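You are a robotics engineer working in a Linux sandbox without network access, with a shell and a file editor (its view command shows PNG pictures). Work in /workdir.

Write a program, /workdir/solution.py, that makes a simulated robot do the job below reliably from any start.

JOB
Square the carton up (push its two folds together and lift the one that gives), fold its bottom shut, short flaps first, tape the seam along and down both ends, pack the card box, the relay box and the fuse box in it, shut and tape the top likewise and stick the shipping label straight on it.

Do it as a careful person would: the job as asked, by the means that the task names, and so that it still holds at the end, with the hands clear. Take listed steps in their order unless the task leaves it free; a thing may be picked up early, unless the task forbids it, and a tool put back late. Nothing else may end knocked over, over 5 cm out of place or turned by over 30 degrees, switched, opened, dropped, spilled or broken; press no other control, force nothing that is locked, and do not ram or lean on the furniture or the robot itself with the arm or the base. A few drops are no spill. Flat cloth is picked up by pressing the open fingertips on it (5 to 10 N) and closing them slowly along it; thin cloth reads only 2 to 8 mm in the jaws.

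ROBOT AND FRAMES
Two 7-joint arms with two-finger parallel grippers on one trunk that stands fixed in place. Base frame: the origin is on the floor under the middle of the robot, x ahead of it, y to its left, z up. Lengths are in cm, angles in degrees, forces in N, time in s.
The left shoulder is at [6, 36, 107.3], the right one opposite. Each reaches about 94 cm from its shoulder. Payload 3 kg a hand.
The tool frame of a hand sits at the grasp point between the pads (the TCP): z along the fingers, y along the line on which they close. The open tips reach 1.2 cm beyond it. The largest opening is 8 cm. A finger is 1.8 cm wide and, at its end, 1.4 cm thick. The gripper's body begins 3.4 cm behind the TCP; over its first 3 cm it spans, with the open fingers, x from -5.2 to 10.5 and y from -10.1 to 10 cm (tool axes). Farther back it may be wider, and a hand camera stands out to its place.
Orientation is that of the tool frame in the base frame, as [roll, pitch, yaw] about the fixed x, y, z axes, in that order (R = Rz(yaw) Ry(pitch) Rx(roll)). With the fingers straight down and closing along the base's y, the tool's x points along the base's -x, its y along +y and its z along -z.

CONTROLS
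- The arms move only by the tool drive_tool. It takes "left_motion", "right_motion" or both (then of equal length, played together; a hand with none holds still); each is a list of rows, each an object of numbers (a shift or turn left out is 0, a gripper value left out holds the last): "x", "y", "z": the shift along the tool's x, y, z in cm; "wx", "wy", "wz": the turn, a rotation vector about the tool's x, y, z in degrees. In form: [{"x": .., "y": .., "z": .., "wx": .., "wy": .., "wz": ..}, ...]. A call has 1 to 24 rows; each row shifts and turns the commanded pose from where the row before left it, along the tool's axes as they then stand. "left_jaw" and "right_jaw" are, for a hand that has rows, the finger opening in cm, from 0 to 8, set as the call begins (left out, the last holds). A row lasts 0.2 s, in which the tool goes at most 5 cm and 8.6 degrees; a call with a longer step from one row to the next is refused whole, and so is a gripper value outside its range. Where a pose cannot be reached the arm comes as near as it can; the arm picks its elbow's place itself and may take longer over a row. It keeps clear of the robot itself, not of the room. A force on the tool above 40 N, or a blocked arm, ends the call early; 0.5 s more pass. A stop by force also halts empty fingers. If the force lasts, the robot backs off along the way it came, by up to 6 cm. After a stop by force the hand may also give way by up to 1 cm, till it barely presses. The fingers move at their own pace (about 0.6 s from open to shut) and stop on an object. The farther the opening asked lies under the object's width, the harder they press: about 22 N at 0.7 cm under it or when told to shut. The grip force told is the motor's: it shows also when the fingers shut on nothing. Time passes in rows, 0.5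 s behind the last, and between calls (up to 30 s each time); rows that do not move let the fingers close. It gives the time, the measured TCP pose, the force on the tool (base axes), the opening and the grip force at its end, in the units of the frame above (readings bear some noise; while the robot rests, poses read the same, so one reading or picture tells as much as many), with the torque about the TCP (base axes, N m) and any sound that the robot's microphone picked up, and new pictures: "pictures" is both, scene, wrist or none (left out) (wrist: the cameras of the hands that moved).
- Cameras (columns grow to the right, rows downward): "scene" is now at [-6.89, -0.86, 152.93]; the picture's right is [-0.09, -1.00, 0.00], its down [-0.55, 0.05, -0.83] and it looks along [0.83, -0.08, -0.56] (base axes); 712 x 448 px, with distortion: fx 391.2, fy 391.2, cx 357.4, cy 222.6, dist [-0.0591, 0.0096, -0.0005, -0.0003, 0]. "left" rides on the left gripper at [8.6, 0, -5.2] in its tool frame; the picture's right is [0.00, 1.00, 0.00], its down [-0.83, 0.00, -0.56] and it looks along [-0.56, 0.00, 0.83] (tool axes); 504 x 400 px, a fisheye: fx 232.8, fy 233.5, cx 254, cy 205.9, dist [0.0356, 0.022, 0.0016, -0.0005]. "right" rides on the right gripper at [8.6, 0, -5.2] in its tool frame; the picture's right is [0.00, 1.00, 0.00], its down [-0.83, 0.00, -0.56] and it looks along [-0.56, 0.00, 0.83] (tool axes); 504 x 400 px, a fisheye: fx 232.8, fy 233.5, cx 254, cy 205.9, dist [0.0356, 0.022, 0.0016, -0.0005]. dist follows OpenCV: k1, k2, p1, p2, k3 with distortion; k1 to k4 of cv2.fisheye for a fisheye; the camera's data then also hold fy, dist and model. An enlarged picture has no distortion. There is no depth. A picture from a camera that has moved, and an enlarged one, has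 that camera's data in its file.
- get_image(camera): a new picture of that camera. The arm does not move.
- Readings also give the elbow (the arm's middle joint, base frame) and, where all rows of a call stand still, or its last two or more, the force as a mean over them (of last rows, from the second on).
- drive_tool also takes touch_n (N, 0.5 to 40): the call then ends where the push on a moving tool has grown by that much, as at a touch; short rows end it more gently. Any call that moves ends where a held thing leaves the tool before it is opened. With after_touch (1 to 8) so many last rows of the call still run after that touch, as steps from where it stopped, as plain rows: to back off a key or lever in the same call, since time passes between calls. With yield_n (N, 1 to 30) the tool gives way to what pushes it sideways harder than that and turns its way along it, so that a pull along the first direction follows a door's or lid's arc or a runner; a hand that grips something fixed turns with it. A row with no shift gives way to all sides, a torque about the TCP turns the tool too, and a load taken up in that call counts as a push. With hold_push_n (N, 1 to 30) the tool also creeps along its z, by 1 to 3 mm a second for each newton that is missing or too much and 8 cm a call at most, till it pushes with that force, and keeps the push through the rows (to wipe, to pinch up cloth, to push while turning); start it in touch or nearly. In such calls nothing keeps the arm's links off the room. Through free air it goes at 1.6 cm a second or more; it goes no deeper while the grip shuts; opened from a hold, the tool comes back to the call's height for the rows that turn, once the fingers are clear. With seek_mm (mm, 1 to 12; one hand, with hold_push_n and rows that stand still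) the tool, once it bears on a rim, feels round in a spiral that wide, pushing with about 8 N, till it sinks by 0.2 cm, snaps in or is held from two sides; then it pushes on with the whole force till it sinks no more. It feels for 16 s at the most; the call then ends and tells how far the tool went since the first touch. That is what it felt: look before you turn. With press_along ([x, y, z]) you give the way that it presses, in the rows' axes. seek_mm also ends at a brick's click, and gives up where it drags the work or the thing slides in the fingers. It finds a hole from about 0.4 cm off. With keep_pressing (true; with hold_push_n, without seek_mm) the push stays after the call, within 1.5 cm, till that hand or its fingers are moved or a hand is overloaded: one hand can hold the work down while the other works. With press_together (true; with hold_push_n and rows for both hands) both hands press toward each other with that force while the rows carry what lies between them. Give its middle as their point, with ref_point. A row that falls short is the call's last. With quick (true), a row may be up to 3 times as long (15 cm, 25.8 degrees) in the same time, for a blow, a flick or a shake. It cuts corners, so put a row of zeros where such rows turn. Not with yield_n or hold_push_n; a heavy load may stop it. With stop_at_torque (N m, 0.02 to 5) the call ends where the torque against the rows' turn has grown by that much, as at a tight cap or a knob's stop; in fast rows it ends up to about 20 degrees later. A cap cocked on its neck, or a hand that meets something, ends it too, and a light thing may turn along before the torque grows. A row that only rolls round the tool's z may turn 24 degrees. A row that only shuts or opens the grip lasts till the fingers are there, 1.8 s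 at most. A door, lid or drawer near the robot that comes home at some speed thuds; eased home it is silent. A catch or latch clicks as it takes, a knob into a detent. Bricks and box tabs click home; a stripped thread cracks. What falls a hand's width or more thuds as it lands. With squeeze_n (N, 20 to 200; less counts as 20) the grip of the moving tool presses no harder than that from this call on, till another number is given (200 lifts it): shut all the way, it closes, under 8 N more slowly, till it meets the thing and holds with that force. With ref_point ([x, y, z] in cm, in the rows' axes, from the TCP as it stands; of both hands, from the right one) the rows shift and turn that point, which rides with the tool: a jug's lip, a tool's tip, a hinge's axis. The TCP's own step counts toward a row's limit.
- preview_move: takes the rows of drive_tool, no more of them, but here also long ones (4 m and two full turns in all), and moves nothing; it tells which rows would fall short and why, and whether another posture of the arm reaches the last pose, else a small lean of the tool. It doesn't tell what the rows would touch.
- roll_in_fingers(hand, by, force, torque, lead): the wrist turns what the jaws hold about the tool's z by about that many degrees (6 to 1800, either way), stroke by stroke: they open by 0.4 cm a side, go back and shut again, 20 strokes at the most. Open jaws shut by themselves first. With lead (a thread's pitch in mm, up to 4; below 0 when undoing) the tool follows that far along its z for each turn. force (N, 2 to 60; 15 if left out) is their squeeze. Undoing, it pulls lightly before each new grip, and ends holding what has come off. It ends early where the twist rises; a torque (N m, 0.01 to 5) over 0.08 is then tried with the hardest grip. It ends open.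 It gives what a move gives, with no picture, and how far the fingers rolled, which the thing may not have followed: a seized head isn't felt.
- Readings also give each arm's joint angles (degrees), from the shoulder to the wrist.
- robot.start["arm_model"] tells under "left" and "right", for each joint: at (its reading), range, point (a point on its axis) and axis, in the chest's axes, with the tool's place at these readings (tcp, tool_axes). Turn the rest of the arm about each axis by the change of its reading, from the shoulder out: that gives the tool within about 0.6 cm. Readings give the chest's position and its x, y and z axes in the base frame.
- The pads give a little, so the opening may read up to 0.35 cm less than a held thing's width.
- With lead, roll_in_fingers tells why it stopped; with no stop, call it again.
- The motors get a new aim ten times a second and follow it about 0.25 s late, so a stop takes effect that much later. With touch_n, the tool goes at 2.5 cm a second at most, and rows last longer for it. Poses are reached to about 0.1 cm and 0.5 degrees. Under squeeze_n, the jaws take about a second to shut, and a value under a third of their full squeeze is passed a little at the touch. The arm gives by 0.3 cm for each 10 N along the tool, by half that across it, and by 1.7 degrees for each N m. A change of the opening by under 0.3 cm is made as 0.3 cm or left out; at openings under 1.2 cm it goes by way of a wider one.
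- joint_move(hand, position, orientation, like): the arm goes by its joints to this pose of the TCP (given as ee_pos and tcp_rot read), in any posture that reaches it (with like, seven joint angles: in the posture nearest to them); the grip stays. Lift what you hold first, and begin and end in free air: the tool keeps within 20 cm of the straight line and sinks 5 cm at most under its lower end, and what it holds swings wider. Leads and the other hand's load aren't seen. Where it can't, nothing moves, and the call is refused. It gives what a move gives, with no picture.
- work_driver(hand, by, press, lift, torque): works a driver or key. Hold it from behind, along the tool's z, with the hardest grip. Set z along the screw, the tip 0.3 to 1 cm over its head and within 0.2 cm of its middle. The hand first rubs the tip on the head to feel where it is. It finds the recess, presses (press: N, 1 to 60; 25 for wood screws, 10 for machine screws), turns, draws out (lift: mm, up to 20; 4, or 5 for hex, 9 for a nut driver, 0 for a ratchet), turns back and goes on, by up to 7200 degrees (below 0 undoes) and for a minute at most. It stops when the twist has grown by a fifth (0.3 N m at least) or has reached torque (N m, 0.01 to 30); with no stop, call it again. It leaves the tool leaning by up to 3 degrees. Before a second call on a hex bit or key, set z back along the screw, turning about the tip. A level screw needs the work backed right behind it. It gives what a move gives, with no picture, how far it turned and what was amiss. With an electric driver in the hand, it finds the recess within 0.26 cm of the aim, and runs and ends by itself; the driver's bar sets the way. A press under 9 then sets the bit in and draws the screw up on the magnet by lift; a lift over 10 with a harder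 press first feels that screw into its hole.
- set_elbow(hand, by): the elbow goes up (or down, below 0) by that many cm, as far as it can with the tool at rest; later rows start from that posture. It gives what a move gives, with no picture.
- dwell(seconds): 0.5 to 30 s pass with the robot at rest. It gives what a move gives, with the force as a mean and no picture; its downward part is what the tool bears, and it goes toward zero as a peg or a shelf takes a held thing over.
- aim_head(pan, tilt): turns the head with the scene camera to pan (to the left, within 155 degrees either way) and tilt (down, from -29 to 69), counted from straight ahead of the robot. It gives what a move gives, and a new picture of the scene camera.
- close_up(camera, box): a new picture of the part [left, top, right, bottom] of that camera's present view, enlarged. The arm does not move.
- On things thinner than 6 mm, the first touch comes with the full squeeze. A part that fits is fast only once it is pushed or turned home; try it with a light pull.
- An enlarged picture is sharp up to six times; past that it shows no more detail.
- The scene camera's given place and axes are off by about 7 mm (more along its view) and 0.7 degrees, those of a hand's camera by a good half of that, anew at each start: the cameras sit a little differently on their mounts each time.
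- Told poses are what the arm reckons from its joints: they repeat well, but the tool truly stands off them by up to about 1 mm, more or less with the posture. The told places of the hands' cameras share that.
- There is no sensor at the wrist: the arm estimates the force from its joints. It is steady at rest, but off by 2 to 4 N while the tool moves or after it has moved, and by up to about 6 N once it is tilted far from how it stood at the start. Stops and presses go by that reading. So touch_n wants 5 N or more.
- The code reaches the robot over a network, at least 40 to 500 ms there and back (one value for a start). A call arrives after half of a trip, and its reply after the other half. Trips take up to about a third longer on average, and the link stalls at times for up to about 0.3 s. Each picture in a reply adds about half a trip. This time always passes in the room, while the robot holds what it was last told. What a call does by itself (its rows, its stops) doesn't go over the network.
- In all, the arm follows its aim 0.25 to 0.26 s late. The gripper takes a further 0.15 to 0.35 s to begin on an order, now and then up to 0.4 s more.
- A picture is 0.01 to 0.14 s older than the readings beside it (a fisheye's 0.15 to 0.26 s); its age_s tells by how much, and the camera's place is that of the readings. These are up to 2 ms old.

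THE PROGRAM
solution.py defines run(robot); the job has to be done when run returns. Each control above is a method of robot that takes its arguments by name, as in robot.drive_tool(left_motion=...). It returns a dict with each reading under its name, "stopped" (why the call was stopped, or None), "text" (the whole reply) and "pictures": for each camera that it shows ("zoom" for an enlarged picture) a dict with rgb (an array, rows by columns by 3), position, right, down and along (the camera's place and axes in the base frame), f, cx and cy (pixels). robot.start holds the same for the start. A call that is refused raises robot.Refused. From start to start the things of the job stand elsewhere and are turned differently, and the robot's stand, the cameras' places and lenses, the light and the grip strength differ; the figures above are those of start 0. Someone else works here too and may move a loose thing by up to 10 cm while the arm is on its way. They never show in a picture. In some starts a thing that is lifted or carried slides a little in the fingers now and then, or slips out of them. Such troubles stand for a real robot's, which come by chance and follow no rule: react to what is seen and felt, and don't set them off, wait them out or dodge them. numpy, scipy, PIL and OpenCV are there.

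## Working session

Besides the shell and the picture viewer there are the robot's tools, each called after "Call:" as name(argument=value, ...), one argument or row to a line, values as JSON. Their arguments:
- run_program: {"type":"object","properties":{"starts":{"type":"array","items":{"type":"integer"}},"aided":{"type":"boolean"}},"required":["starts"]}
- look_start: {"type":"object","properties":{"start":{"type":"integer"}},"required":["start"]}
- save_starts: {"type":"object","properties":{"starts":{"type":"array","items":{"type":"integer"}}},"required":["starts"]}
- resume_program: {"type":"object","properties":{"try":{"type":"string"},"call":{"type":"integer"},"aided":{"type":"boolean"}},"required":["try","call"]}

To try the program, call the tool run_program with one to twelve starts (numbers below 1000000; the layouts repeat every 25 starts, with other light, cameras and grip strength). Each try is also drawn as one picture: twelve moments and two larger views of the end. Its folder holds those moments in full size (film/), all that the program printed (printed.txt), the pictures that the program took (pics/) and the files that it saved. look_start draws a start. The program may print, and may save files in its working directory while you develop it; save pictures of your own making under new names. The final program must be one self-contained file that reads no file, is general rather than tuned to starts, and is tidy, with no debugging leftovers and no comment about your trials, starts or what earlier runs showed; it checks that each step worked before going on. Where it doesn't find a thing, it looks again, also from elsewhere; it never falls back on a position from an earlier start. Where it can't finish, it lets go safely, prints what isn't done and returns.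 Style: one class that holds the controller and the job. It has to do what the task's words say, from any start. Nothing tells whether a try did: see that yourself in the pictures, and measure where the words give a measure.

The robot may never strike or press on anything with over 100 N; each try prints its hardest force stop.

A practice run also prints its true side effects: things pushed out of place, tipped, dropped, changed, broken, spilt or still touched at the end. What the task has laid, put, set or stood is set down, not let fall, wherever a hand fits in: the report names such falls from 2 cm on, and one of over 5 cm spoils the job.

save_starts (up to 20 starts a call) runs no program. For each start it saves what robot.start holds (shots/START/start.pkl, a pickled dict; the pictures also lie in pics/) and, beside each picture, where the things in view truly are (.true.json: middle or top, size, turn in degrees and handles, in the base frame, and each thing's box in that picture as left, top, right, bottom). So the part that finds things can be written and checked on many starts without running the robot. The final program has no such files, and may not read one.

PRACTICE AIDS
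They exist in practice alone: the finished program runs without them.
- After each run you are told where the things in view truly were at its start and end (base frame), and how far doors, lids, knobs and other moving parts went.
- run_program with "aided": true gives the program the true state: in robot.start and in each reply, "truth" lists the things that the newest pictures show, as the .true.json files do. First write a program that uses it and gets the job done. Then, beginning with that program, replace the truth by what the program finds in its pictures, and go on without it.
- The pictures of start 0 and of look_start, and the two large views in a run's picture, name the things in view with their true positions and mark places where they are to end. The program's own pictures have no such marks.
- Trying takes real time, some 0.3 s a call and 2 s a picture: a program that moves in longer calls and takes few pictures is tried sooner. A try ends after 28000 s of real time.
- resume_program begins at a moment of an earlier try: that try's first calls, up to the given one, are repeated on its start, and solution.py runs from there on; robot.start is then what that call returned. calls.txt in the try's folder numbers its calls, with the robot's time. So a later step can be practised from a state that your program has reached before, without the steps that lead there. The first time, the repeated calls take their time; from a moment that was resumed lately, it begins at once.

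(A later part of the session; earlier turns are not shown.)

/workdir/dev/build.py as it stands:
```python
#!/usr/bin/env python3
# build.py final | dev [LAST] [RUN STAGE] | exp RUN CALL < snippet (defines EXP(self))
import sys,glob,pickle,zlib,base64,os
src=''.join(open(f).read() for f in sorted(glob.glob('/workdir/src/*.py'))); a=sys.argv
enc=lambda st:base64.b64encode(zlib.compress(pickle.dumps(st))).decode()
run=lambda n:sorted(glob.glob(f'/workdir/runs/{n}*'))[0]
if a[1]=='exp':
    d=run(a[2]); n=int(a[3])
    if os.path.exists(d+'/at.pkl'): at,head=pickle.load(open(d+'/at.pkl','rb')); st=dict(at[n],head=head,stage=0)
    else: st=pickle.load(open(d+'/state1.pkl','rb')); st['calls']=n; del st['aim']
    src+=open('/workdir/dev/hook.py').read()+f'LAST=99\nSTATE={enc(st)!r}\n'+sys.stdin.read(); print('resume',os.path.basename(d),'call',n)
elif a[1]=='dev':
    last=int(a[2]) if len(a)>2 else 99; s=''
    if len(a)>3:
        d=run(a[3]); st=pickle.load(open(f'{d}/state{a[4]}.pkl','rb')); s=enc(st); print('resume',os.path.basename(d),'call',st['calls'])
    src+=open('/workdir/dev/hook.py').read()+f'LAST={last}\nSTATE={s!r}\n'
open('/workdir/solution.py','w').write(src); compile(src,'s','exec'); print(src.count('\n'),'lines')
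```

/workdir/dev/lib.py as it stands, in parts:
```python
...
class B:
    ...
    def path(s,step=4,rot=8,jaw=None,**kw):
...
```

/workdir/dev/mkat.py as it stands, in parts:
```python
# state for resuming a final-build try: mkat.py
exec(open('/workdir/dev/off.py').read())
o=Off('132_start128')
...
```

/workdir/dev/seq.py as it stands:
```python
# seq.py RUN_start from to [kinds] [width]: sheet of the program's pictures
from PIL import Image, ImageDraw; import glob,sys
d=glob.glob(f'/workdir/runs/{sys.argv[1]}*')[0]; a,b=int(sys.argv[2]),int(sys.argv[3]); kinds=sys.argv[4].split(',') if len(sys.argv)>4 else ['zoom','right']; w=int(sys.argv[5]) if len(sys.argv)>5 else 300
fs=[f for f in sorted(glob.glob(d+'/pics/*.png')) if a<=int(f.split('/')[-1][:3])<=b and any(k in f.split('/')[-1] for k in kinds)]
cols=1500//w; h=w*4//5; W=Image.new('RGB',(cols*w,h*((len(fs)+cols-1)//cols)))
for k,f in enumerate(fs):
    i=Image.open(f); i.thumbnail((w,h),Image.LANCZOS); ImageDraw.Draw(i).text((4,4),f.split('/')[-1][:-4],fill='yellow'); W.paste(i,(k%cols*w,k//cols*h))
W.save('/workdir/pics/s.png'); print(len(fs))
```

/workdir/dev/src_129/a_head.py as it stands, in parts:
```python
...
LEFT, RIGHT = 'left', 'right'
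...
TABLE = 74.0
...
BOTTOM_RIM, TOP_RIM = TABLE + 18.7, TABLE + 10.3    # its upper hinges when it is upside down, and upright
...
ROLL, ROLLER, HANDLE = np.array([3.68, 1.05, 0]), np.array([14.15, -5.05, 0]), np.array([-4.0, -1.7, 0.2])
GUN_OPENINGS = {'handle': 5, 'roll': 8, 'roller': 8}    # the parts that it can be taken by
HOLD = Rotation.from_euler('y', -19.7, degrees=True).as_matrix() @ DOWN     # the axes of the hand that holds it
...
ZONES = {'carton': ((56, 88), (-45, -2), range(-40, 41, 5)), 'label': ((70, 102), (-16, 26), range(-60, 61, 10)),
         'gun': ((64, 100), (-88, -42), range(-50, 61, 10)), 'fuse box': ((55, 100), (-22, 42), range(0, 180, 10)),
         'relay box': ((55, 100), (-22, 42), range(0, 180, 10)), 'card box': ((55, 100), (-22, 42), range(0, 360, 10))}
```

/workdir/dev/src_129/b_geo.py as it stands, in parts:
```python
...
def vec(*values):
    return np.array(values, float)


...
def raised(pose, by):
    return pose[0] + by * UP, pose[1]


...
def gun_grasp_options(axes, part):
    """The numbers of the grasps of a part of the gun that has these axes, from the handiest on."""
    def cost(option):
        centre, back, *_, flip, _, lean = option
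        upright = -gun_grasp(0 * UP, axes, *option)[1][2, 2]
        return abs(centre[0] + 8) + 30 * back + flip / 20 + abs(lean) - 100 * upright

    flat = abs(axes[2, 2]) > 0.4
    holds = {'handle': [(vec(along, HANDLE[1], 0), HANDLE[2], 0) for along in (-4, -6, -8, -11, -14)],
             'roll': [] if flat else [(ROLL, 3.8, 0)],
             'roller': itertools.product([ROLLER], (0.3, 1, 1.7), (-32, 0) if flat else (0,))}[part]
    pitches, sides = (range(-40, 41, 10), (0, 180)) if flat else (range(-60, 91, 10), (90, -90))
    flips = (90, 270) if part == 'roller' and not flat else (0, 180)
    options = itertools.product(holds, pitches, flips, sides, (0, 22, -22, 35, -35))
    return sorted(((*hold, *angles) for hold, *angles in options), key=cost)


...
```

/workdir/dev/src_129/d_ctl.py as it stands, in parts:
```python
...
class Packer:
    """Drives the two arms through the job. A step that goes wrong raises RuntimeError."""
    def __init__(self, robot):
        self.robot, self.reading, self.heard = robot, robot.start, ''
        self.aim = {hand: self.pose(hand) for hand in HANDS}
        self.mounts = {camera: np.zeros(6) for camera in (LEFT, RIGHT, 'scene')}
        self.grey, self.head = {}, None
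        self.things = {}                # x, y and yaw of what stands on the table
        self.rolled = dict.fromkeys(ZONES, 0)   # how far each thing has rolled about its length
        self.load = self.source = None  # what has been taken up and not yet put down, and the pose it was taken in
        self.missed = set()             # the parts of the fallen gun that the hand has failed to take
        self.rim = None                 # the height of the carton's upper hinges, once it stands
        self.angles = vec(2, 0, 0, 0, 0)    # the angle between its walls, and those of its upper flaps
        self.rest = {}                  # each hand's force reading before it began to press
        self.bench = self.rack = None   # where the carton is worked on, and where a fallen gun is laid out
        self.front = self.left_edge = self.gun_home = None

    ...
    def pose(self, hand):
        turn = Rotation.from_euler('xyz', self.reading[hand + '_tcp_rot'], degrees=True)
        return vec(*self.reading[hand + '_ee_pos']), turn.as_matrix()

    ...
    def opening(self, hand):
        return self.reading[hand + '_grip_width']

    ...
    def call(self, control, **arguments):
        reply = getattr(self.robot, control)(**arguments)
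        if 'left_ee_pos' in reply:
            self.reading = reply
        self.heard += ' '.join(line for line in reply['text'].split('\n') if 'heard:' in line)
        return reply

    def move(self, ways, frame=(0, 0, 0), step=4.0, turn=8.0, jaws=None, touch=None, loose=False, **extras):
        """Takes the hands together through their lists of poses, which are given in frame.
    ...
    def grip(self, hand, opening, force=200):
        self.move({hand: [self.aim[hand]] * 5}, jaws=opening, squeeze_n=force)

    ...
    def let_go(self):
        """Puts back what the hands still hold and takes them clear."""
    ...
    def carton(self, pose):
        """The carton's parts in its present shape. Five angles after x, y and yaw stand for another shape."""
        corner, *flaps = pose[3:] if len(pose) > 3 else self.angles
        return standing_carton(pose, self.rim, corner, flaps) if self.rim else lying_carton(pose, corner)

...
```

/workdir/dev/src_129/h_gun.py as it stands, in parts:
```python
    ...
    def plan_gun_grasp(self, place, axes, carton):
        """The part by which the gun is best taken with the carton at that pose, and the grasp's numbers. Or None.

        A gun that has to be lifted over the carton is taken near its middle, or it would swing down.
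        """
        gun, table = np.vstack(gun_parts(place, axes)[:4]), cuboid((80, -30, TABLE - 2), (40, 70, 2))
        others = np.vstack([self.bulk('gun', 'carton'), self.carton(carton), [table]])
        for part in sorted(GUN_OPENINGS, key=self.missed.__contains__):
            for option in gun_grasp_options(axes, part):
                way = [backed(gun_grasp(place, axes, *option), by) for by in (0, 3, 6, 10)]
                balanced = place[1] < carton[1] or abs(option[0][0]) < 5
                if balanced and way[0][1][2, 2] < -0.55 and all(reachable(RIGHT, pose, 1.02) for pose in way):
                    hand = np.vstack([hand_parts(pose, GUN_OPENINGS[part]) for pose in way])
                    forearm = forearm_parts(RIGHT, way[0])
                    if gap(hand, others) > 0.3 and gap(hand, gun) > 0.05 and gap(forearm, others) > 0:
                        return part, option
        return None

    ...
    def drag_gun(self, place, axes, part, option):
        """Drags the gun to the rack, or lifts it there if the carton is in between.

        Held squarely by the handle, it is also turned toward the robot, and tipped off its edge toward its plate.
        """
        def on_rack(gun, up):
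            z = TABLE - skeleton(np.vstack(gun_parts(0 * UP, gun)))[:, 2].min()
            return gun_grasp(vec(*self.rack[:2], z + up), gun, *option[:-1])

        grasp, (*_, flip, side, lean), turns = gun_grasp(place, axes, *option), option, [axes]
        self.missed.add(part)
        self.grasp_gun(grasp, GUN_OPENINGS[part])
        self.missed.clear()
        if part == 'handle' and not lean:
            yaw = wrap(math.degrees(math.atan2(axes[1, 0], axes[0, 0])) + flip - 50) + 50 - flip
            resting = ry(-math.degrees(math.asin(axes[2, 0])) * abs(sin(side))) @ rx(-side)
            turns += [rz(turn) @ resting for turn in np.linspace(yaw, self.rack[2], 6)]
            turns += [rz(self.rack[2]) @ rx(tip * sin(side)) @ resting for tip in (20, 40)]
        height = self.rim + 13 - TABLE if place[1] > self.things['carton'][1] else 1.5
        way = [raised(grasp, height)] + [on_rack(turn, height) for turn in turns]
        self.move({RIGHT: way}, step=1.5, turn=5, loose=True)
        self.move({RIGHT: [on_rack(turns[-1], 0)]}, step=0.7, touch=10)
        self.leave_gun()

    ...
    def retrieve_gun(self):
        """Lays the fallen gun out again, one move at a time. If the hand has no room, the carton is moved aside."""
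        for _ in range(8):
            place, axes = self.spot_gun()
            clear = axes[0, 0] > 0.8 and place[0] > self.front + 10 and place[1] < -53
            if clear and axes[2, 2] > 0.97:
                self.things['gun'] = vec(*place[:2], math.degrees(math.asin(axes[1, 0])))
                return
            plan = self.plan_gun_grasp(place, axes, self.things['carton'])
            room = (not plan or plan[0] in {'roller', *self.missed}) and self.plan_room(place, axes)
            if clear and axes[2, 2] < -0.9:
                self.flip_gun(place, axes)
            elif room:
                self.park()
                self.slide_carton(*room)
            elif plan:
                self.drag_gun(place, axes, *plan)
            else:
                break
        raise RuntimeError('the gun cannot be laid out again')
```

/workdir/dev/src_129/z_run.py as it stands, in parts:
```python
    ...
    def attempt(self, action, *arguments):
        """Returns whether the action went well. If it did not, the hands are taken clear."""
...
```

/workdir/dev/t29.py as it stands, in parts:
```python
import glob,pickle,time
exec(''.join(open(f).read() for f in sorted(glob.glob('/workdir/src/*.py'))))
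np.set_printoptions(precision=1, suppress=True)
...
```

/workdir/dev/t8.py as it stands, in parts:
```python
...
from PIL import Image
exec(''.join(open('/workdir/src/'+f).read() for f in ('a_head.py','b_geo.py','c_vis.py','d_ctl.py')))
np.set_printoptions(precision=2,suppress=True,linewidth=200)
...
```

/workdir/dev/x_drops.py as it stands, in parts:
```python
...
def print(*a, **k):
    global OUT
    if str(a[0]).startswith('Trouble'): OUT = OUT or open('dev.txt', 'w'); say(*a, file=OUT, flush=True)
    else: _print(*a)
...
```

View /workdir/pics/s.png

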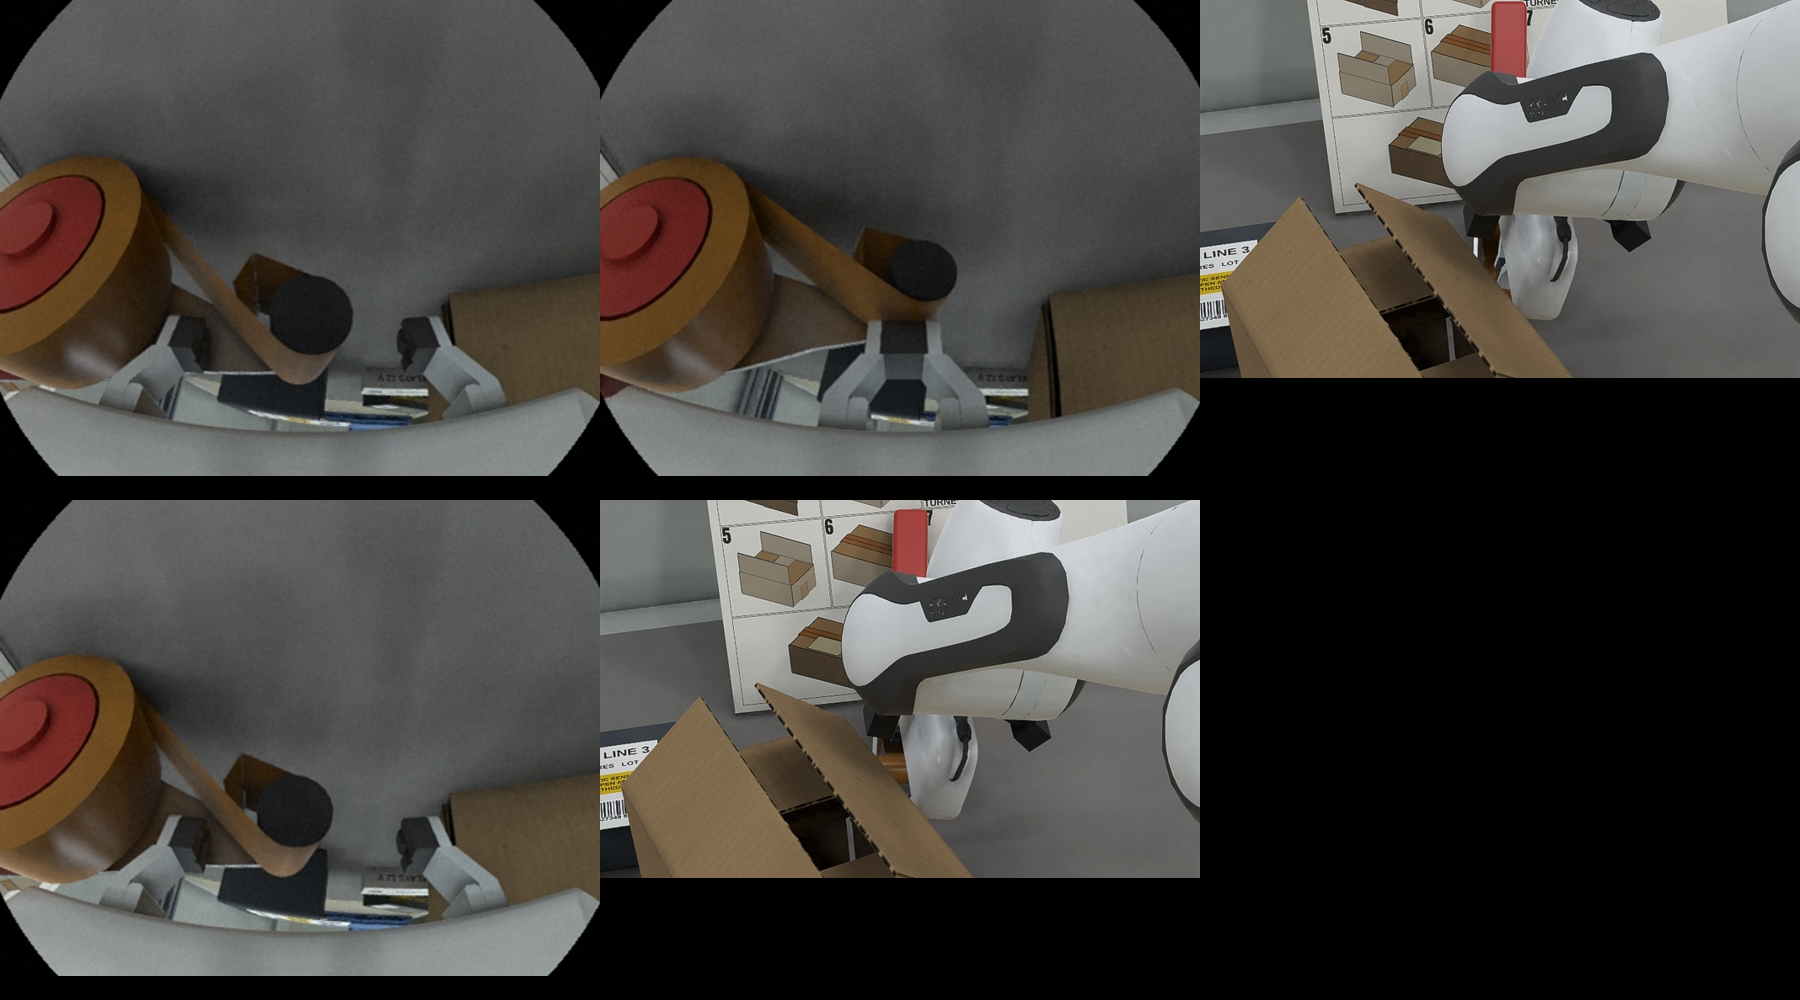

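```bash
cd /workdir && cat dev/ed.py && python3 - <<'E'
import sys; sys.path.insert(0,'/workdir/dev')
def sub(f,a,b):
    f='/workdir/src/'+f; s=open(f).read(); assert s.count(a)==1,(s.count(a),a); open(f,'w').write(s.replace(a,b))
sub('a_head.py',"GUN_OPENINGS = {'handle': 5, 'roll': 8, 'roller': 8}    # the parts that it can be taken by","GUN_OPENINGS = {'handle': 5, 'roll': 8, 'axle': 8, 'roller': 8}     # the parts that it can be taken by")
sub('b_geo.py',"""             'roll': [] if flat else [(ROLL, 3.8, 0)],
""","""             'roll': [] if flat else [(ROLL, 3.8, 0)],
             'axle': [] if flat else [(ROLLER - (0.3, 0, 0.15), back, 0) for back in (0, 0.7)],
""")
sub('d_ctl.py',"self.missed = set()             # the parts of the fallen gun that the hand has failed to take","self.missed = []                # the parts of the fallen gun that the hand has failed to take")
sub('h_gun.py',"key=self.missed.__contains__","key=self.missed.count")
sub('h_gun.py',"self.missed.add(part)","self.missed.append(part)")
sub('h_gun.py',"plan[0] in {'roller', *self.missed}","plan[0] in ('axle', 'roller', *self.missed)")
E
cat > dev/t31.py <<'E'
import glob,pickle,time
exec(''.join(open(f).read() for f in sorted(glob.glob('/workdir/src/*.py'))))
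np.set_printoptions(precision=2, suppress=True)
o=Packer.__new__(Packer); o.angles=vec(90,50,90,50,90); o.rolled=dict.fromkeys(ZONES,0); o.missed=[]; o.front=54.8; o.bench=vec(67.7,-20,-6.5); o.rim=BOTTOM_RIM
o.things={'label':vec(86.8,6,0),'card box':vec(71.2,22.6,-45),'relay box':vec(74.3,9,0),'fuse box':vec(57.8,27,90),'carton':vec(62.4,-7,14)}
for p,e in (((98.9,-22.08,81.82),(-87.42,26.25,167.98)),((100.27,-22.36,82.02),(-87.85,30.25,165.51)),((101.01,-22.43,82.2),(-87.75,32.52,166.34)),((98.87,-22,82.9),(-90,48,169))):
    p=vec(*p); A=Rotation.from_euler('xyz',e,degrees=True).as_matrix()
    for m in ([],['axle']):
        o.missed=m; r=o.plan_gun_grasp(p,A,o.things['carton']); print(m,r)
E
python3 dev/t31.py
```

```text
def sub(f,a,b,n=1):
    f='/workdir/'+f; s=open(f).read(); assert s.count(a)>=1,(f,a); open(f,'w').write(s.replace(a,b) if n==0 else s.replace(a,b,n))
[] ('axle', (array([13.85, -5.05, -0.15]), 0, 0, 20, 0, 90, -22))
['axle'] ('roller', (array([14.15, -5.05,  0.  ]), 0.3, 0, 20, 270, 90, -22))
[] ('axle', (array([13.85, -5.05, -0.15]), 0, 0, 20, 0, 90, -35))
['axle'] ('roller', (array([14.15, -5.05,  0.  ]), 0.3, 0, 10, 270, 90, -35))
[] ('axle', (array([13.85, -5.05, -0.15]), 0, 0, 20, 0, 90, -35))
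['axle'] ('roller', (array([14.15, -5.05,  0.  ]), 0.3, 0, 10, 270, 90, -35))
[] None
['axle'] None
```

```bash
cd /workdir && cat > dev/x_retr2.py <<'E'
_spot, _plan = Packer.spot_gun, Packer.plan_gun_grasp
def spot(self):
    p, A = _spot(self); print('  spot #%d' % self.calls, p.round(1), Rotation.from_matrix(A).as_euler('xyz', degrees=True).round(0), 'carton', self.things['carton'].round(0)); return p, A
def plan(self, p, A, carton):
    r = _plan(self, p, A, carton)
    if r: print('  option', carton.round(0), r[0], (float(r[1][0][0]), *r[1][1:]))
    return r
Packer.spot_gun, Packer.plan_gun_grasp = spot, plan
_clasp=Packer.clasp
def clasp(self,*a,**k):
    self.call('get_image',camera='right'); r=_clasp(self,*a,**k); print('clasp',r,self.opening(RIGHT),self.pose(RIGHT)[0]); self.call('get_image',camera='right'); return r
Packer.clasp=clasp
_print = print
def print(*a, **k):
    if not str(a[0]).startswith(('   fit', '   search', '   at trouble')): _print(*a)
def EXP(self):
    self.missed=[]
    self.let_go()
    print('RESULT', any(self.attempt(self.retrieve, 'gun') for _ in range(4)))
E
python3 dev/build.py exp 132_start128 241 < dev/x_retr2.py
```

```text
resume 132_start128 call 241
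1918 lines
```

Call:
resume_program(
  try="132_start128",
  call=241,
  aided=true,
)

```text
start 128: the program ran to its end; ended at 577 s after 93 calls; force stops 0; side effects: none; picture: runs/134_start128/film.png
truly, at the start (base frame, cm): carton middle [73.8, -18.5, 74.2], turned -90.0 degrees; card box middle [68.3, 0.0, 75.8], turned 4.0 degrees; carton inside top [69.3, -18.5, 82.8], turned -90.0 degrees; relay box middle [67.3, 8.5, 75.4], turned -4.0 degrees; fuse box middle [59.5, 19.2, 75.6], turned 5.0 degrees; shipping label middle [86.8, 6.0, 81.5], turned -90.0 degrees; carton front bottom flap middle [64.4, -18.5, 74.2], turned to 0.0 degrees (shut 90.0, open 0.0); carton left bottom flap middle [64.8, -15.0, 74.9], turned to 0.0 degrees (shut 90.0, open 0.0); carton back bottom flap middle [64.4, -35.5, 75.2], turned to 0.0 degrees (shut 90.0, open 0.0); carton right bottom flap middle [64.8, -39.0, 74.5], turned to -0.0 degrees (shut 90.0, open 0.0); carton left wall middle [73.8, -15.0, 74.9], turned to 2.0 degrees (shut 90.0, open 0.0); carton back wall middle [73.8, -35.5, 75.2], turned to 178.0 degrees (shut 90.0, open 0.0); label feeder middle [89.4, 6.0, 77.7], turned -90.0 degrees; carton left top flap middle [82.8, -15.0, 74.9], turned to 0.0 degrees (shut 90.0, open 0.0); carton front top flap middle [83.2, -18.5, 74.2], turned to 0.0 degrees (shut 90.0, open 0.0); carton back top flap middle [83.2, -35.5, 75.2], turned to 0.0 degrees (shut 90.0, open 0.0)
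truly, at the end (base frame, cm): carton middle [60.1, 1.6, 87.6], turned -164.0 degrees; card box middle [71.2, 22.6, 75.8], turned -45.0 degrees; carton inside top [62.5, -6.7, 92.1], turned -164.0 degrees; relay box middle [74.3, 9.0, 75.4], turned 0.0 degrees; fuse box middle [57.8, 27.0, 75.6], turned 90.0 degrees; shipping label middle [86.8, 6.0, 81.5], turned -90.0 degrees
truly, parts that move: carton front bottom flap turns from 90 (shut) to 0 (open) degrees: 0 at the start, 0 to 51 on the way, 51 at the end; carton left bottom flap turns from 90 (shut) to 0 (open) degrees: 0 at the start, 0 to 88 on the way, 88 at the end; carton back bottom flap turns from 90 (shut) to 0 (open) degrees: 0 at the start, 0 to 50.9 on the way, 50.9 at the end; carton right bottom flap turns from 90 (shut) to 0 (open) degrees: -0 at the start, -0 to 88 on the way, 88 at the end; carton left wall turns from 90 (shut) to 0 (open) degrees: 2 at the start, 2 to 89.1 on the way, 89.1 at the end; carton back wall turns from 90 (shut) to 0 (open) degrees: 178 at the start, 90.9 to 178 on the way, 90.9 at the end; carton left top flap turns from 90 (shut) to 0 (open) degrees: 0 at the start, 0 to 1 on the way, 1 at the end; carton front top flap turns from 90 (shut) to 0 (open) degrees: 0 at the start, 0 to 1.6 on the way, 1.6 at the end
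  spot #256 [ 98.9 -22.1  81.8] [-87.  26. 168.] carton [62. -7. 14.]
  option [62. -7. 14.] axle (13.85, 0, 0, 20, 0, 90, -22)
  option [62. -7. 14.] axle (13.85, 0, 0, 20, 0, 90, -22)
clasp True 5.46 [ 84.64 -18.66  80.2 ]
  #263 drag_gun:1368<retrieve_gun:1398 stopped in row 3 (right hand): the held thing left the tool; the commanded pose is now the measured one
Trouble: stopped in row 3 (right hand): the held thing left the tool; the commanded pose is now the measured one
  #265 reach:723<let_go:766 stopped in row 7 (right hand): the held thing left the tool; the commanded pose is now the measured one
The hands are not clear: stopped in row 7 (right hand): the held thing left the tool; the commanded pose is now the measured one
  spot #278 [ 88.4 -16.7  79. ] [ -94.  -22. -179.] carton [62. -7. 16.]
  option [62. -7. 16.] axle (13.85, 0, 0, -20, 0, 90, -22)
  option [62. -7. 14.] axle (13.85, 0, 0, -20, 0, 90, -22)
  #283 grip:686<clasp:690 stopped in row 1 (right hand): the held thing left the tool; the commanded pose is now the measured one
Trouble: stopped in row 1 (right hand): the held thing left the tool; the commanded pose is now the measured one
  spot #299 [ 89.4 -18.1  77. ] [   0.   -0. -150.] carton [62. -7. 16.]
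  option [62. -7. 16.] roller (14.15, 1, 0, -20, 0, 0, -22)
  option [62. -7. 14.] roller (14.15, 1, 0, -30, 0, 0, -22)
clasp True 2.65 [ 74.69 -21.32  78.25]
  #306 drag_gun:1368<retrieve_gun:1398 stopped in row 17 (right hand): the held thing left the tool; the commanded pose is now the measured one
Trouble: stopped in row 17 (right hand): the held thing left the tool; the commanded pose is now the measured one
  spot #322 [ 78.7 -26.3  77.1] [  -1.    0. -117.] carton [62. -7. 16.]
  option [62. -7. 16.] roller (14.15, 0.3, -32, 0, 180, 0, 0)
  option [62. -7. 14.] roller (14.15, 0.3, -32, 0, 180, 0, 0)
clasp True 2.39 [ 67.86 -36.7   77.46]
  #329 drag_gun:1368<retrieve_gun:1398 stopped in row 13 (right hand): the held thing left the tool; the commanded pose is now the measured one
Trouble: stopped in row 13 (right hand): the held thing left the tool; the commanded pose is now the measured one
RESULT False
== 0 exp: call 334 t 577 real 167 bw=91 bb=51 lb=88 fb=51 rb=88 lw=89 rw=89 lt=1 bt=-1 ft=2 rt=0
end at stage 1
```

```bash
cd /workdir && python3 dev/seq.py 134_start128 280 400 zoom,right 250; grep -v "^ *>" runs/134_start128/log.txt | cut -c1-200 | sed -n 4,16p
```

```text
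27
248 j swing:708<reach:725<visit:735 r [ 59.9 -52.1 107.4] F[ 1.  0. -2.] M[-0.16, 0.31, -0.06] w6.99 q[-25   2   9 115   0  62 -16]
251 j swing:708<reach:725<visit:735 r [ 72.  -54.1 107.4] F[-0.  1.  1.] M[-0.21, -0.1, -0.09] w6.99 q[ -19   25    4   84   -2   71 -104]
254 j swing:708<reach:725<visit:735 r [ 77.  -48.1 107.4] F[ 0.  0. -1.] M[-0.05, 0.07, 0.17] w6.99 q[ -21   34   17   71   -9   76 -175]
257 j swing:708<reach:725<grasp_gun:1345 r [ 83.1 -21.4 107.4] F[ 0. -1.  1.] M[0.0, 0.1, 0.11] w6.99 q[  -3   41   16   64    5   66 -168]
258 d reach:730<grasp_gun:1345<drag_gun:1359 r [ 83.2 -21.5  89.7] F[-0. -0. -1.] M[-0.12, -0.02, -0.01] w7.99 q[  -4   50   17   74    4   46 -172]
259 d close_on_gun:1256<grasp_gun:1346<drag_gun:1359 r [ 84.6 -18.6  80.1] F[ 1. -1. -0.] M[-0.04, 0.11, 0.04] w7.99 q[   0   64   16   63    2   43 -171]
261 d grip:686<clasp:690<clasp:1910 r [ 84.6 -18.7  80.2] F[ 2.  1. -1.] M[0.15, 0.1, 0.19] w5.46 q[   0   64   16   63    2   43 -171]
263 d drag_gun:1368<retrieve_gun:1398<retrieve:1729 r [ 84.4 -19.   81.6] F[-1. -1. -3.] M[-0.02, 0.08, -0.12] w3.61 q[  -1   62   16   66    2   42 -170]
265 d reach:723<let_go:766<let_go:1802 r [ 83.4 -19.2 106.3] F[ 0. -0.  0.] M[-0.09, 0.11, 0.03] w0.00 q[  -3   43   20   62    2   64 -165]
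266 d reach:723<visit:735<park:739 r [ 83.4 -19.  107.3] F[ 1.  1. -1.] M[-0.14, 0.27, -0.03] w0.00 q[  -3   43   20   61    1   66 -165]
267 j swing:708<reach:725<visit:735 r [ 42. -60. 110.] F[-0.  2. -1.] M[-0.25, 0.18, -0.05] w0.00 q[-35 -21   1 137   1  64 -34]
270 j swing:708<reach:725<visit:735 r [ 60.  -52.  107.3] F[-1.  1. -1.] M[-0.18, -0.16, -0.01] w0.00 q[-19   3   2 115   0  62 -16]
273 j swing:708<reach:725<visit:735 r [ 72.  -54.  107.4] F[-1.  2. -1.] M[-0.2, -0.14, -0.08] w0.00 q[ -20   25    6   84   -2   72 -104]
```

View /workdir/pics/s.png

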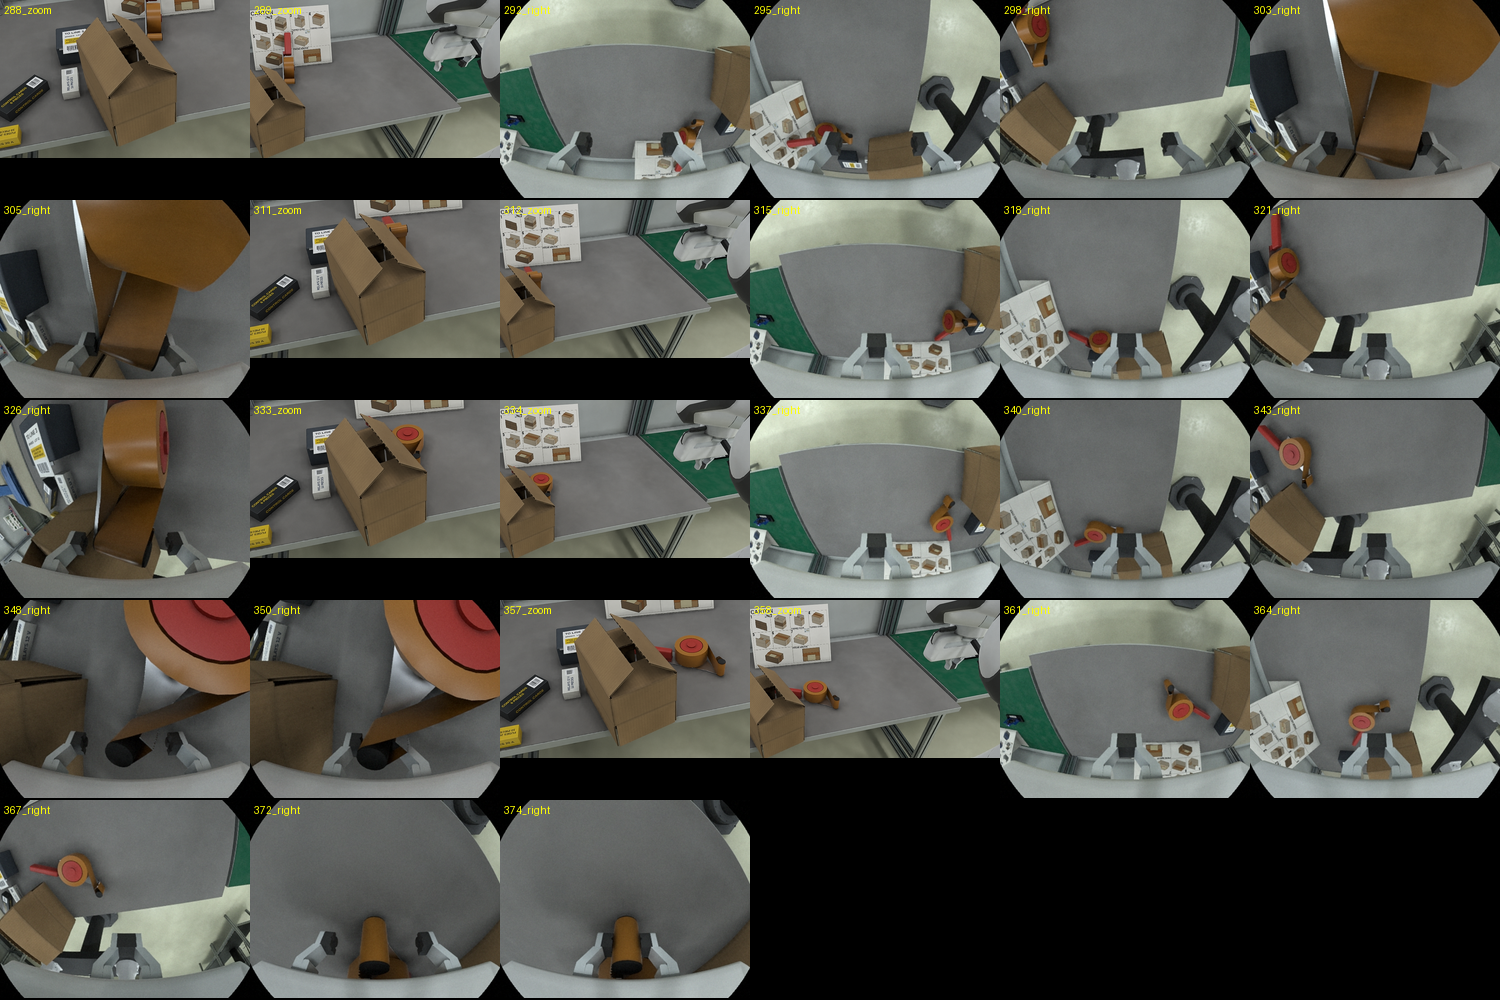

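```bash
cd /workdir && python3 - <<'E'
def sub(f,a,b):
    f='/workdir/src/'+f; s=open(f).read(); assert s.count(a)==1,(s.count(a),a); open(f,'w').write(s.replace(a,b))
sub('h_gun.py',"""        height = self.rim + 13 - TABLE if place[1] > self.things['carton'][1] else 1.5
        way = [raised(grasp, height)] + [on_rack(turn, height) for turn in turns]
        self.move({RIGHT: way}, step=1.5, turn=5, loose=True)
""","""        lifted = place[1] > self.things['carton'][1]
        height = self.rim + 13 - TABLE if lifted else 1.5
        way = [raised(grasp, height)] + [on_rack(turn, height) for turn in turns]
        try:
            self.move({RIGHT: way}, step=1.5, turn=5, loose=True)
        except RuntimeError:
            if not lifted:      # it is slipping, and best left where it lies
                self.grip(RIGHT, 8)
            raise
""")
E
sed -i 's/range(4)))/range(10)))/' dev/x_retr2.py; python3 dev/build.py exp 132_start128 241 < dev/x_retr2.py
```

```text
resume 132_start128 call 241
1924 lines
```

Call:
resume_program(
  try="132_start128",
  call=241,
  aided=true,
)

```text
start 128: the program ran to its end; ended at 861 s after 253 calls; force stops 0; side effects: none; picture: runs/135_start128/film.png
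truly, at the start (base frame, cm): carton middle [73.8, -18.5, 74.2], turned -90.0 degrees; card box middle [68.3, 0.0, 75.8], turned 4.0 degrees; carton inside top [69.3, -18.5, 82.8], turned -90.0 degrees; relay box middle [67.3, 8.5, 75.4], turned -4.0 degrees; fuse box middle [59.5, 19.2, 75.6], turned 5.0 degrees; shipping label middle [86.8, 6.0, 81.5], turned -90.0 degrees; carton front bottom flap middle [64.4, -18.5, 74.2], turned to 0.0 degrees (shut 90.0, open 0.0); carton left bottom flap middle [64.8, -15.0, 74.9], turned to 0.0 degrees (shut 90.0, open 0.0); carton back bottom flap middle [64.4, -35.5, 75.2], turned to 0.0 degrees (shut 90.0, open 0.0); carton right bottom flap middle [64.8, -39.0, 74.5], turned to -0.0 degrees (shut 90.0, open 0.0); carton left wall middle [73.8, -15.0, 74.9], turned to 2.0 degrees (shut 90.0, open 0.0); carton back wall middle [73.8, -35.5, 75.2], turned to 178.0 degrees (shut 90.0, open 0.0); label feeder middle [89.4, 6.0, 77.7], turned -90.0 degrees; carton left top flap middle [82.8, -15.0, 74.9], turned to 0.0 degrees (shut 90.0, open 0.0); carton front top flap middle [83.2, -18.5, 74.2], turned to 0.0 degrees (shut 90.0, open 0.0); carton back top flap middle [83.2, -35.5, 75.2], turned to 0.0 degrees (shut 90.0, open 0.0)
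truly, at the end (base frame, cm): carton middle [60.2, 1.4, 87.6], turned -166.0 degrees; card box middle [71.2, 22.6, 75.8], turned -45.0 degrees; carton inside top [62.4, -7.0, 92.1], turned -166.0 degrees; relay box middle [74.3, 9.0, 75.4], turned 0.0 degrees; fuse box middle [57.8, 27.0, 75.6], turned 90.0 degrees; shipping label middle [86.8, 6.0, 81.5], turned -90.0 degrees
truly, parts that move: carton front bottom flap turns from 90 (shut) to 0 (open) degrees: 0 at the start, 0 to 51 on the way, 51 at the end; carton left bottom flap turns from 90 (shut) to 0 (open) degrees: 0 at the start, 0 to 88 on the way, 88 at the end; carton back bottom flap turns from 90 (shut) to 0 (open) degrees: 0 at the start, 0 to 50.9 on the way, 50.9 at the end; carton right bottom flap turns from 90 (shut) to 0 (open) degrees: -0 at the start, -0 to 88 on the way, 88 at the end; carton left wall turns from 90 (shut) to 0 (open) degrees: 2 at the start, 2 to 89.1 on the way, 89.1 at the end; carton back wall turns from 90 (shut) to 0 (open) degrees: 178 at the start, 90.9 to 178 on the way, 90.9 at the end; carton left top flap turns from 90 (shut) to 0 (open) degrees: 0 at the start, 0 to 1 on the way, 1 at the end; carton front top flap turns from 90 (shut) to 0 (open) degrees: 0 at the start, 0 to 1.6 on the way, 1.6 at the end
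  spot #256 [ 98.8 -22.2  81.8] [-90.  26. 170.] carton [62. -7. 14.]
  option [62. -7. 14.] axle (13.85, 0, 0, 20, 0, 90, -22)
  option [62. -7. 14.] axle (13.85, 0, 0, 20, 0, 90, -22)
clasp True 5.42 [ 84.42 -19.32  80.34]
  #263 drag_gun:1370<retrieve_gun:1404 stopped in row 3 (right hand): the held thing left the tool; the commanded pose is now the measured one
Trouble: stopped in row 3 (right hand): the held thing left the tool; the commanded pose is now the measured one
  spot #280 [ 98.7 -21.1  81.7] [-33.  31. 173.] carton [62. -7. 14.]
  option [62. -7. 14.] roller (14.15, 1.7, 0, 20, 0, 0, 0)
  option [62. -7. 14.] roller (14.15, 1.7, 0, 20, 0, 0, 0)
  #285 grip:686<clasp:690 stopped in row 4 (right hand): the held thing left the tool; the commanded pose is now the measured one
Trouble: stopped in row 4 (right hand): the held thing left the tool; the commanded pose is now the measured one
  spot #313 [101.1   2.3  78.8] [ -89.  -21. -118.] carton [62. -7. 14.]
Trouble: the gun cannot be laid out again
  spot #340 [101.2   2.3  78.8] [ -89.  -21. -117.] carton [62. -7. 14.]
Trouble: the gun cannot be laid out again
  spot #367 [101.2   2.3  78.8] [ -89.  -21. -117.] carton [62. -7. 14.]
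Trouble: the gun cannot be laid out again
  spot #394 [101.2   2.3  78.8] [ -89.  -21. -117.] carton [62. -7. 14.]
Trouble: the gun cannot be laid out again
  spot #421 [101.2   2.3  78.9] [ -89.  -21. -118.] carton [62. -7. 14.]
Trouble: the gun cannot be laid out again
  spot #448 [101.2   2.3  78.8] [ -89.  -21. -118.] carton [62. -7. 14.]
Trouble: the gun cannot be laid out again
  spot #475 [101.2   2.4  78.7] [ -89.  -21. -117.] carton [62. -7. 14.]
Trouble: the gun cannot be laid out again
  spot #490 [101.4   0.4  78.2] [-173.   10.  -23.] carton [62. -7. 14.]
Trouble: the gun cannot be laid out again
RESULT False
== 0 exp: call 494 t 861 real 446 bw=91 bb=51 lb=88 fb=51 rb=88 lw=89 rw=89 bt=-1 lt=1 ft=2 rt=0
end at stage 1
```

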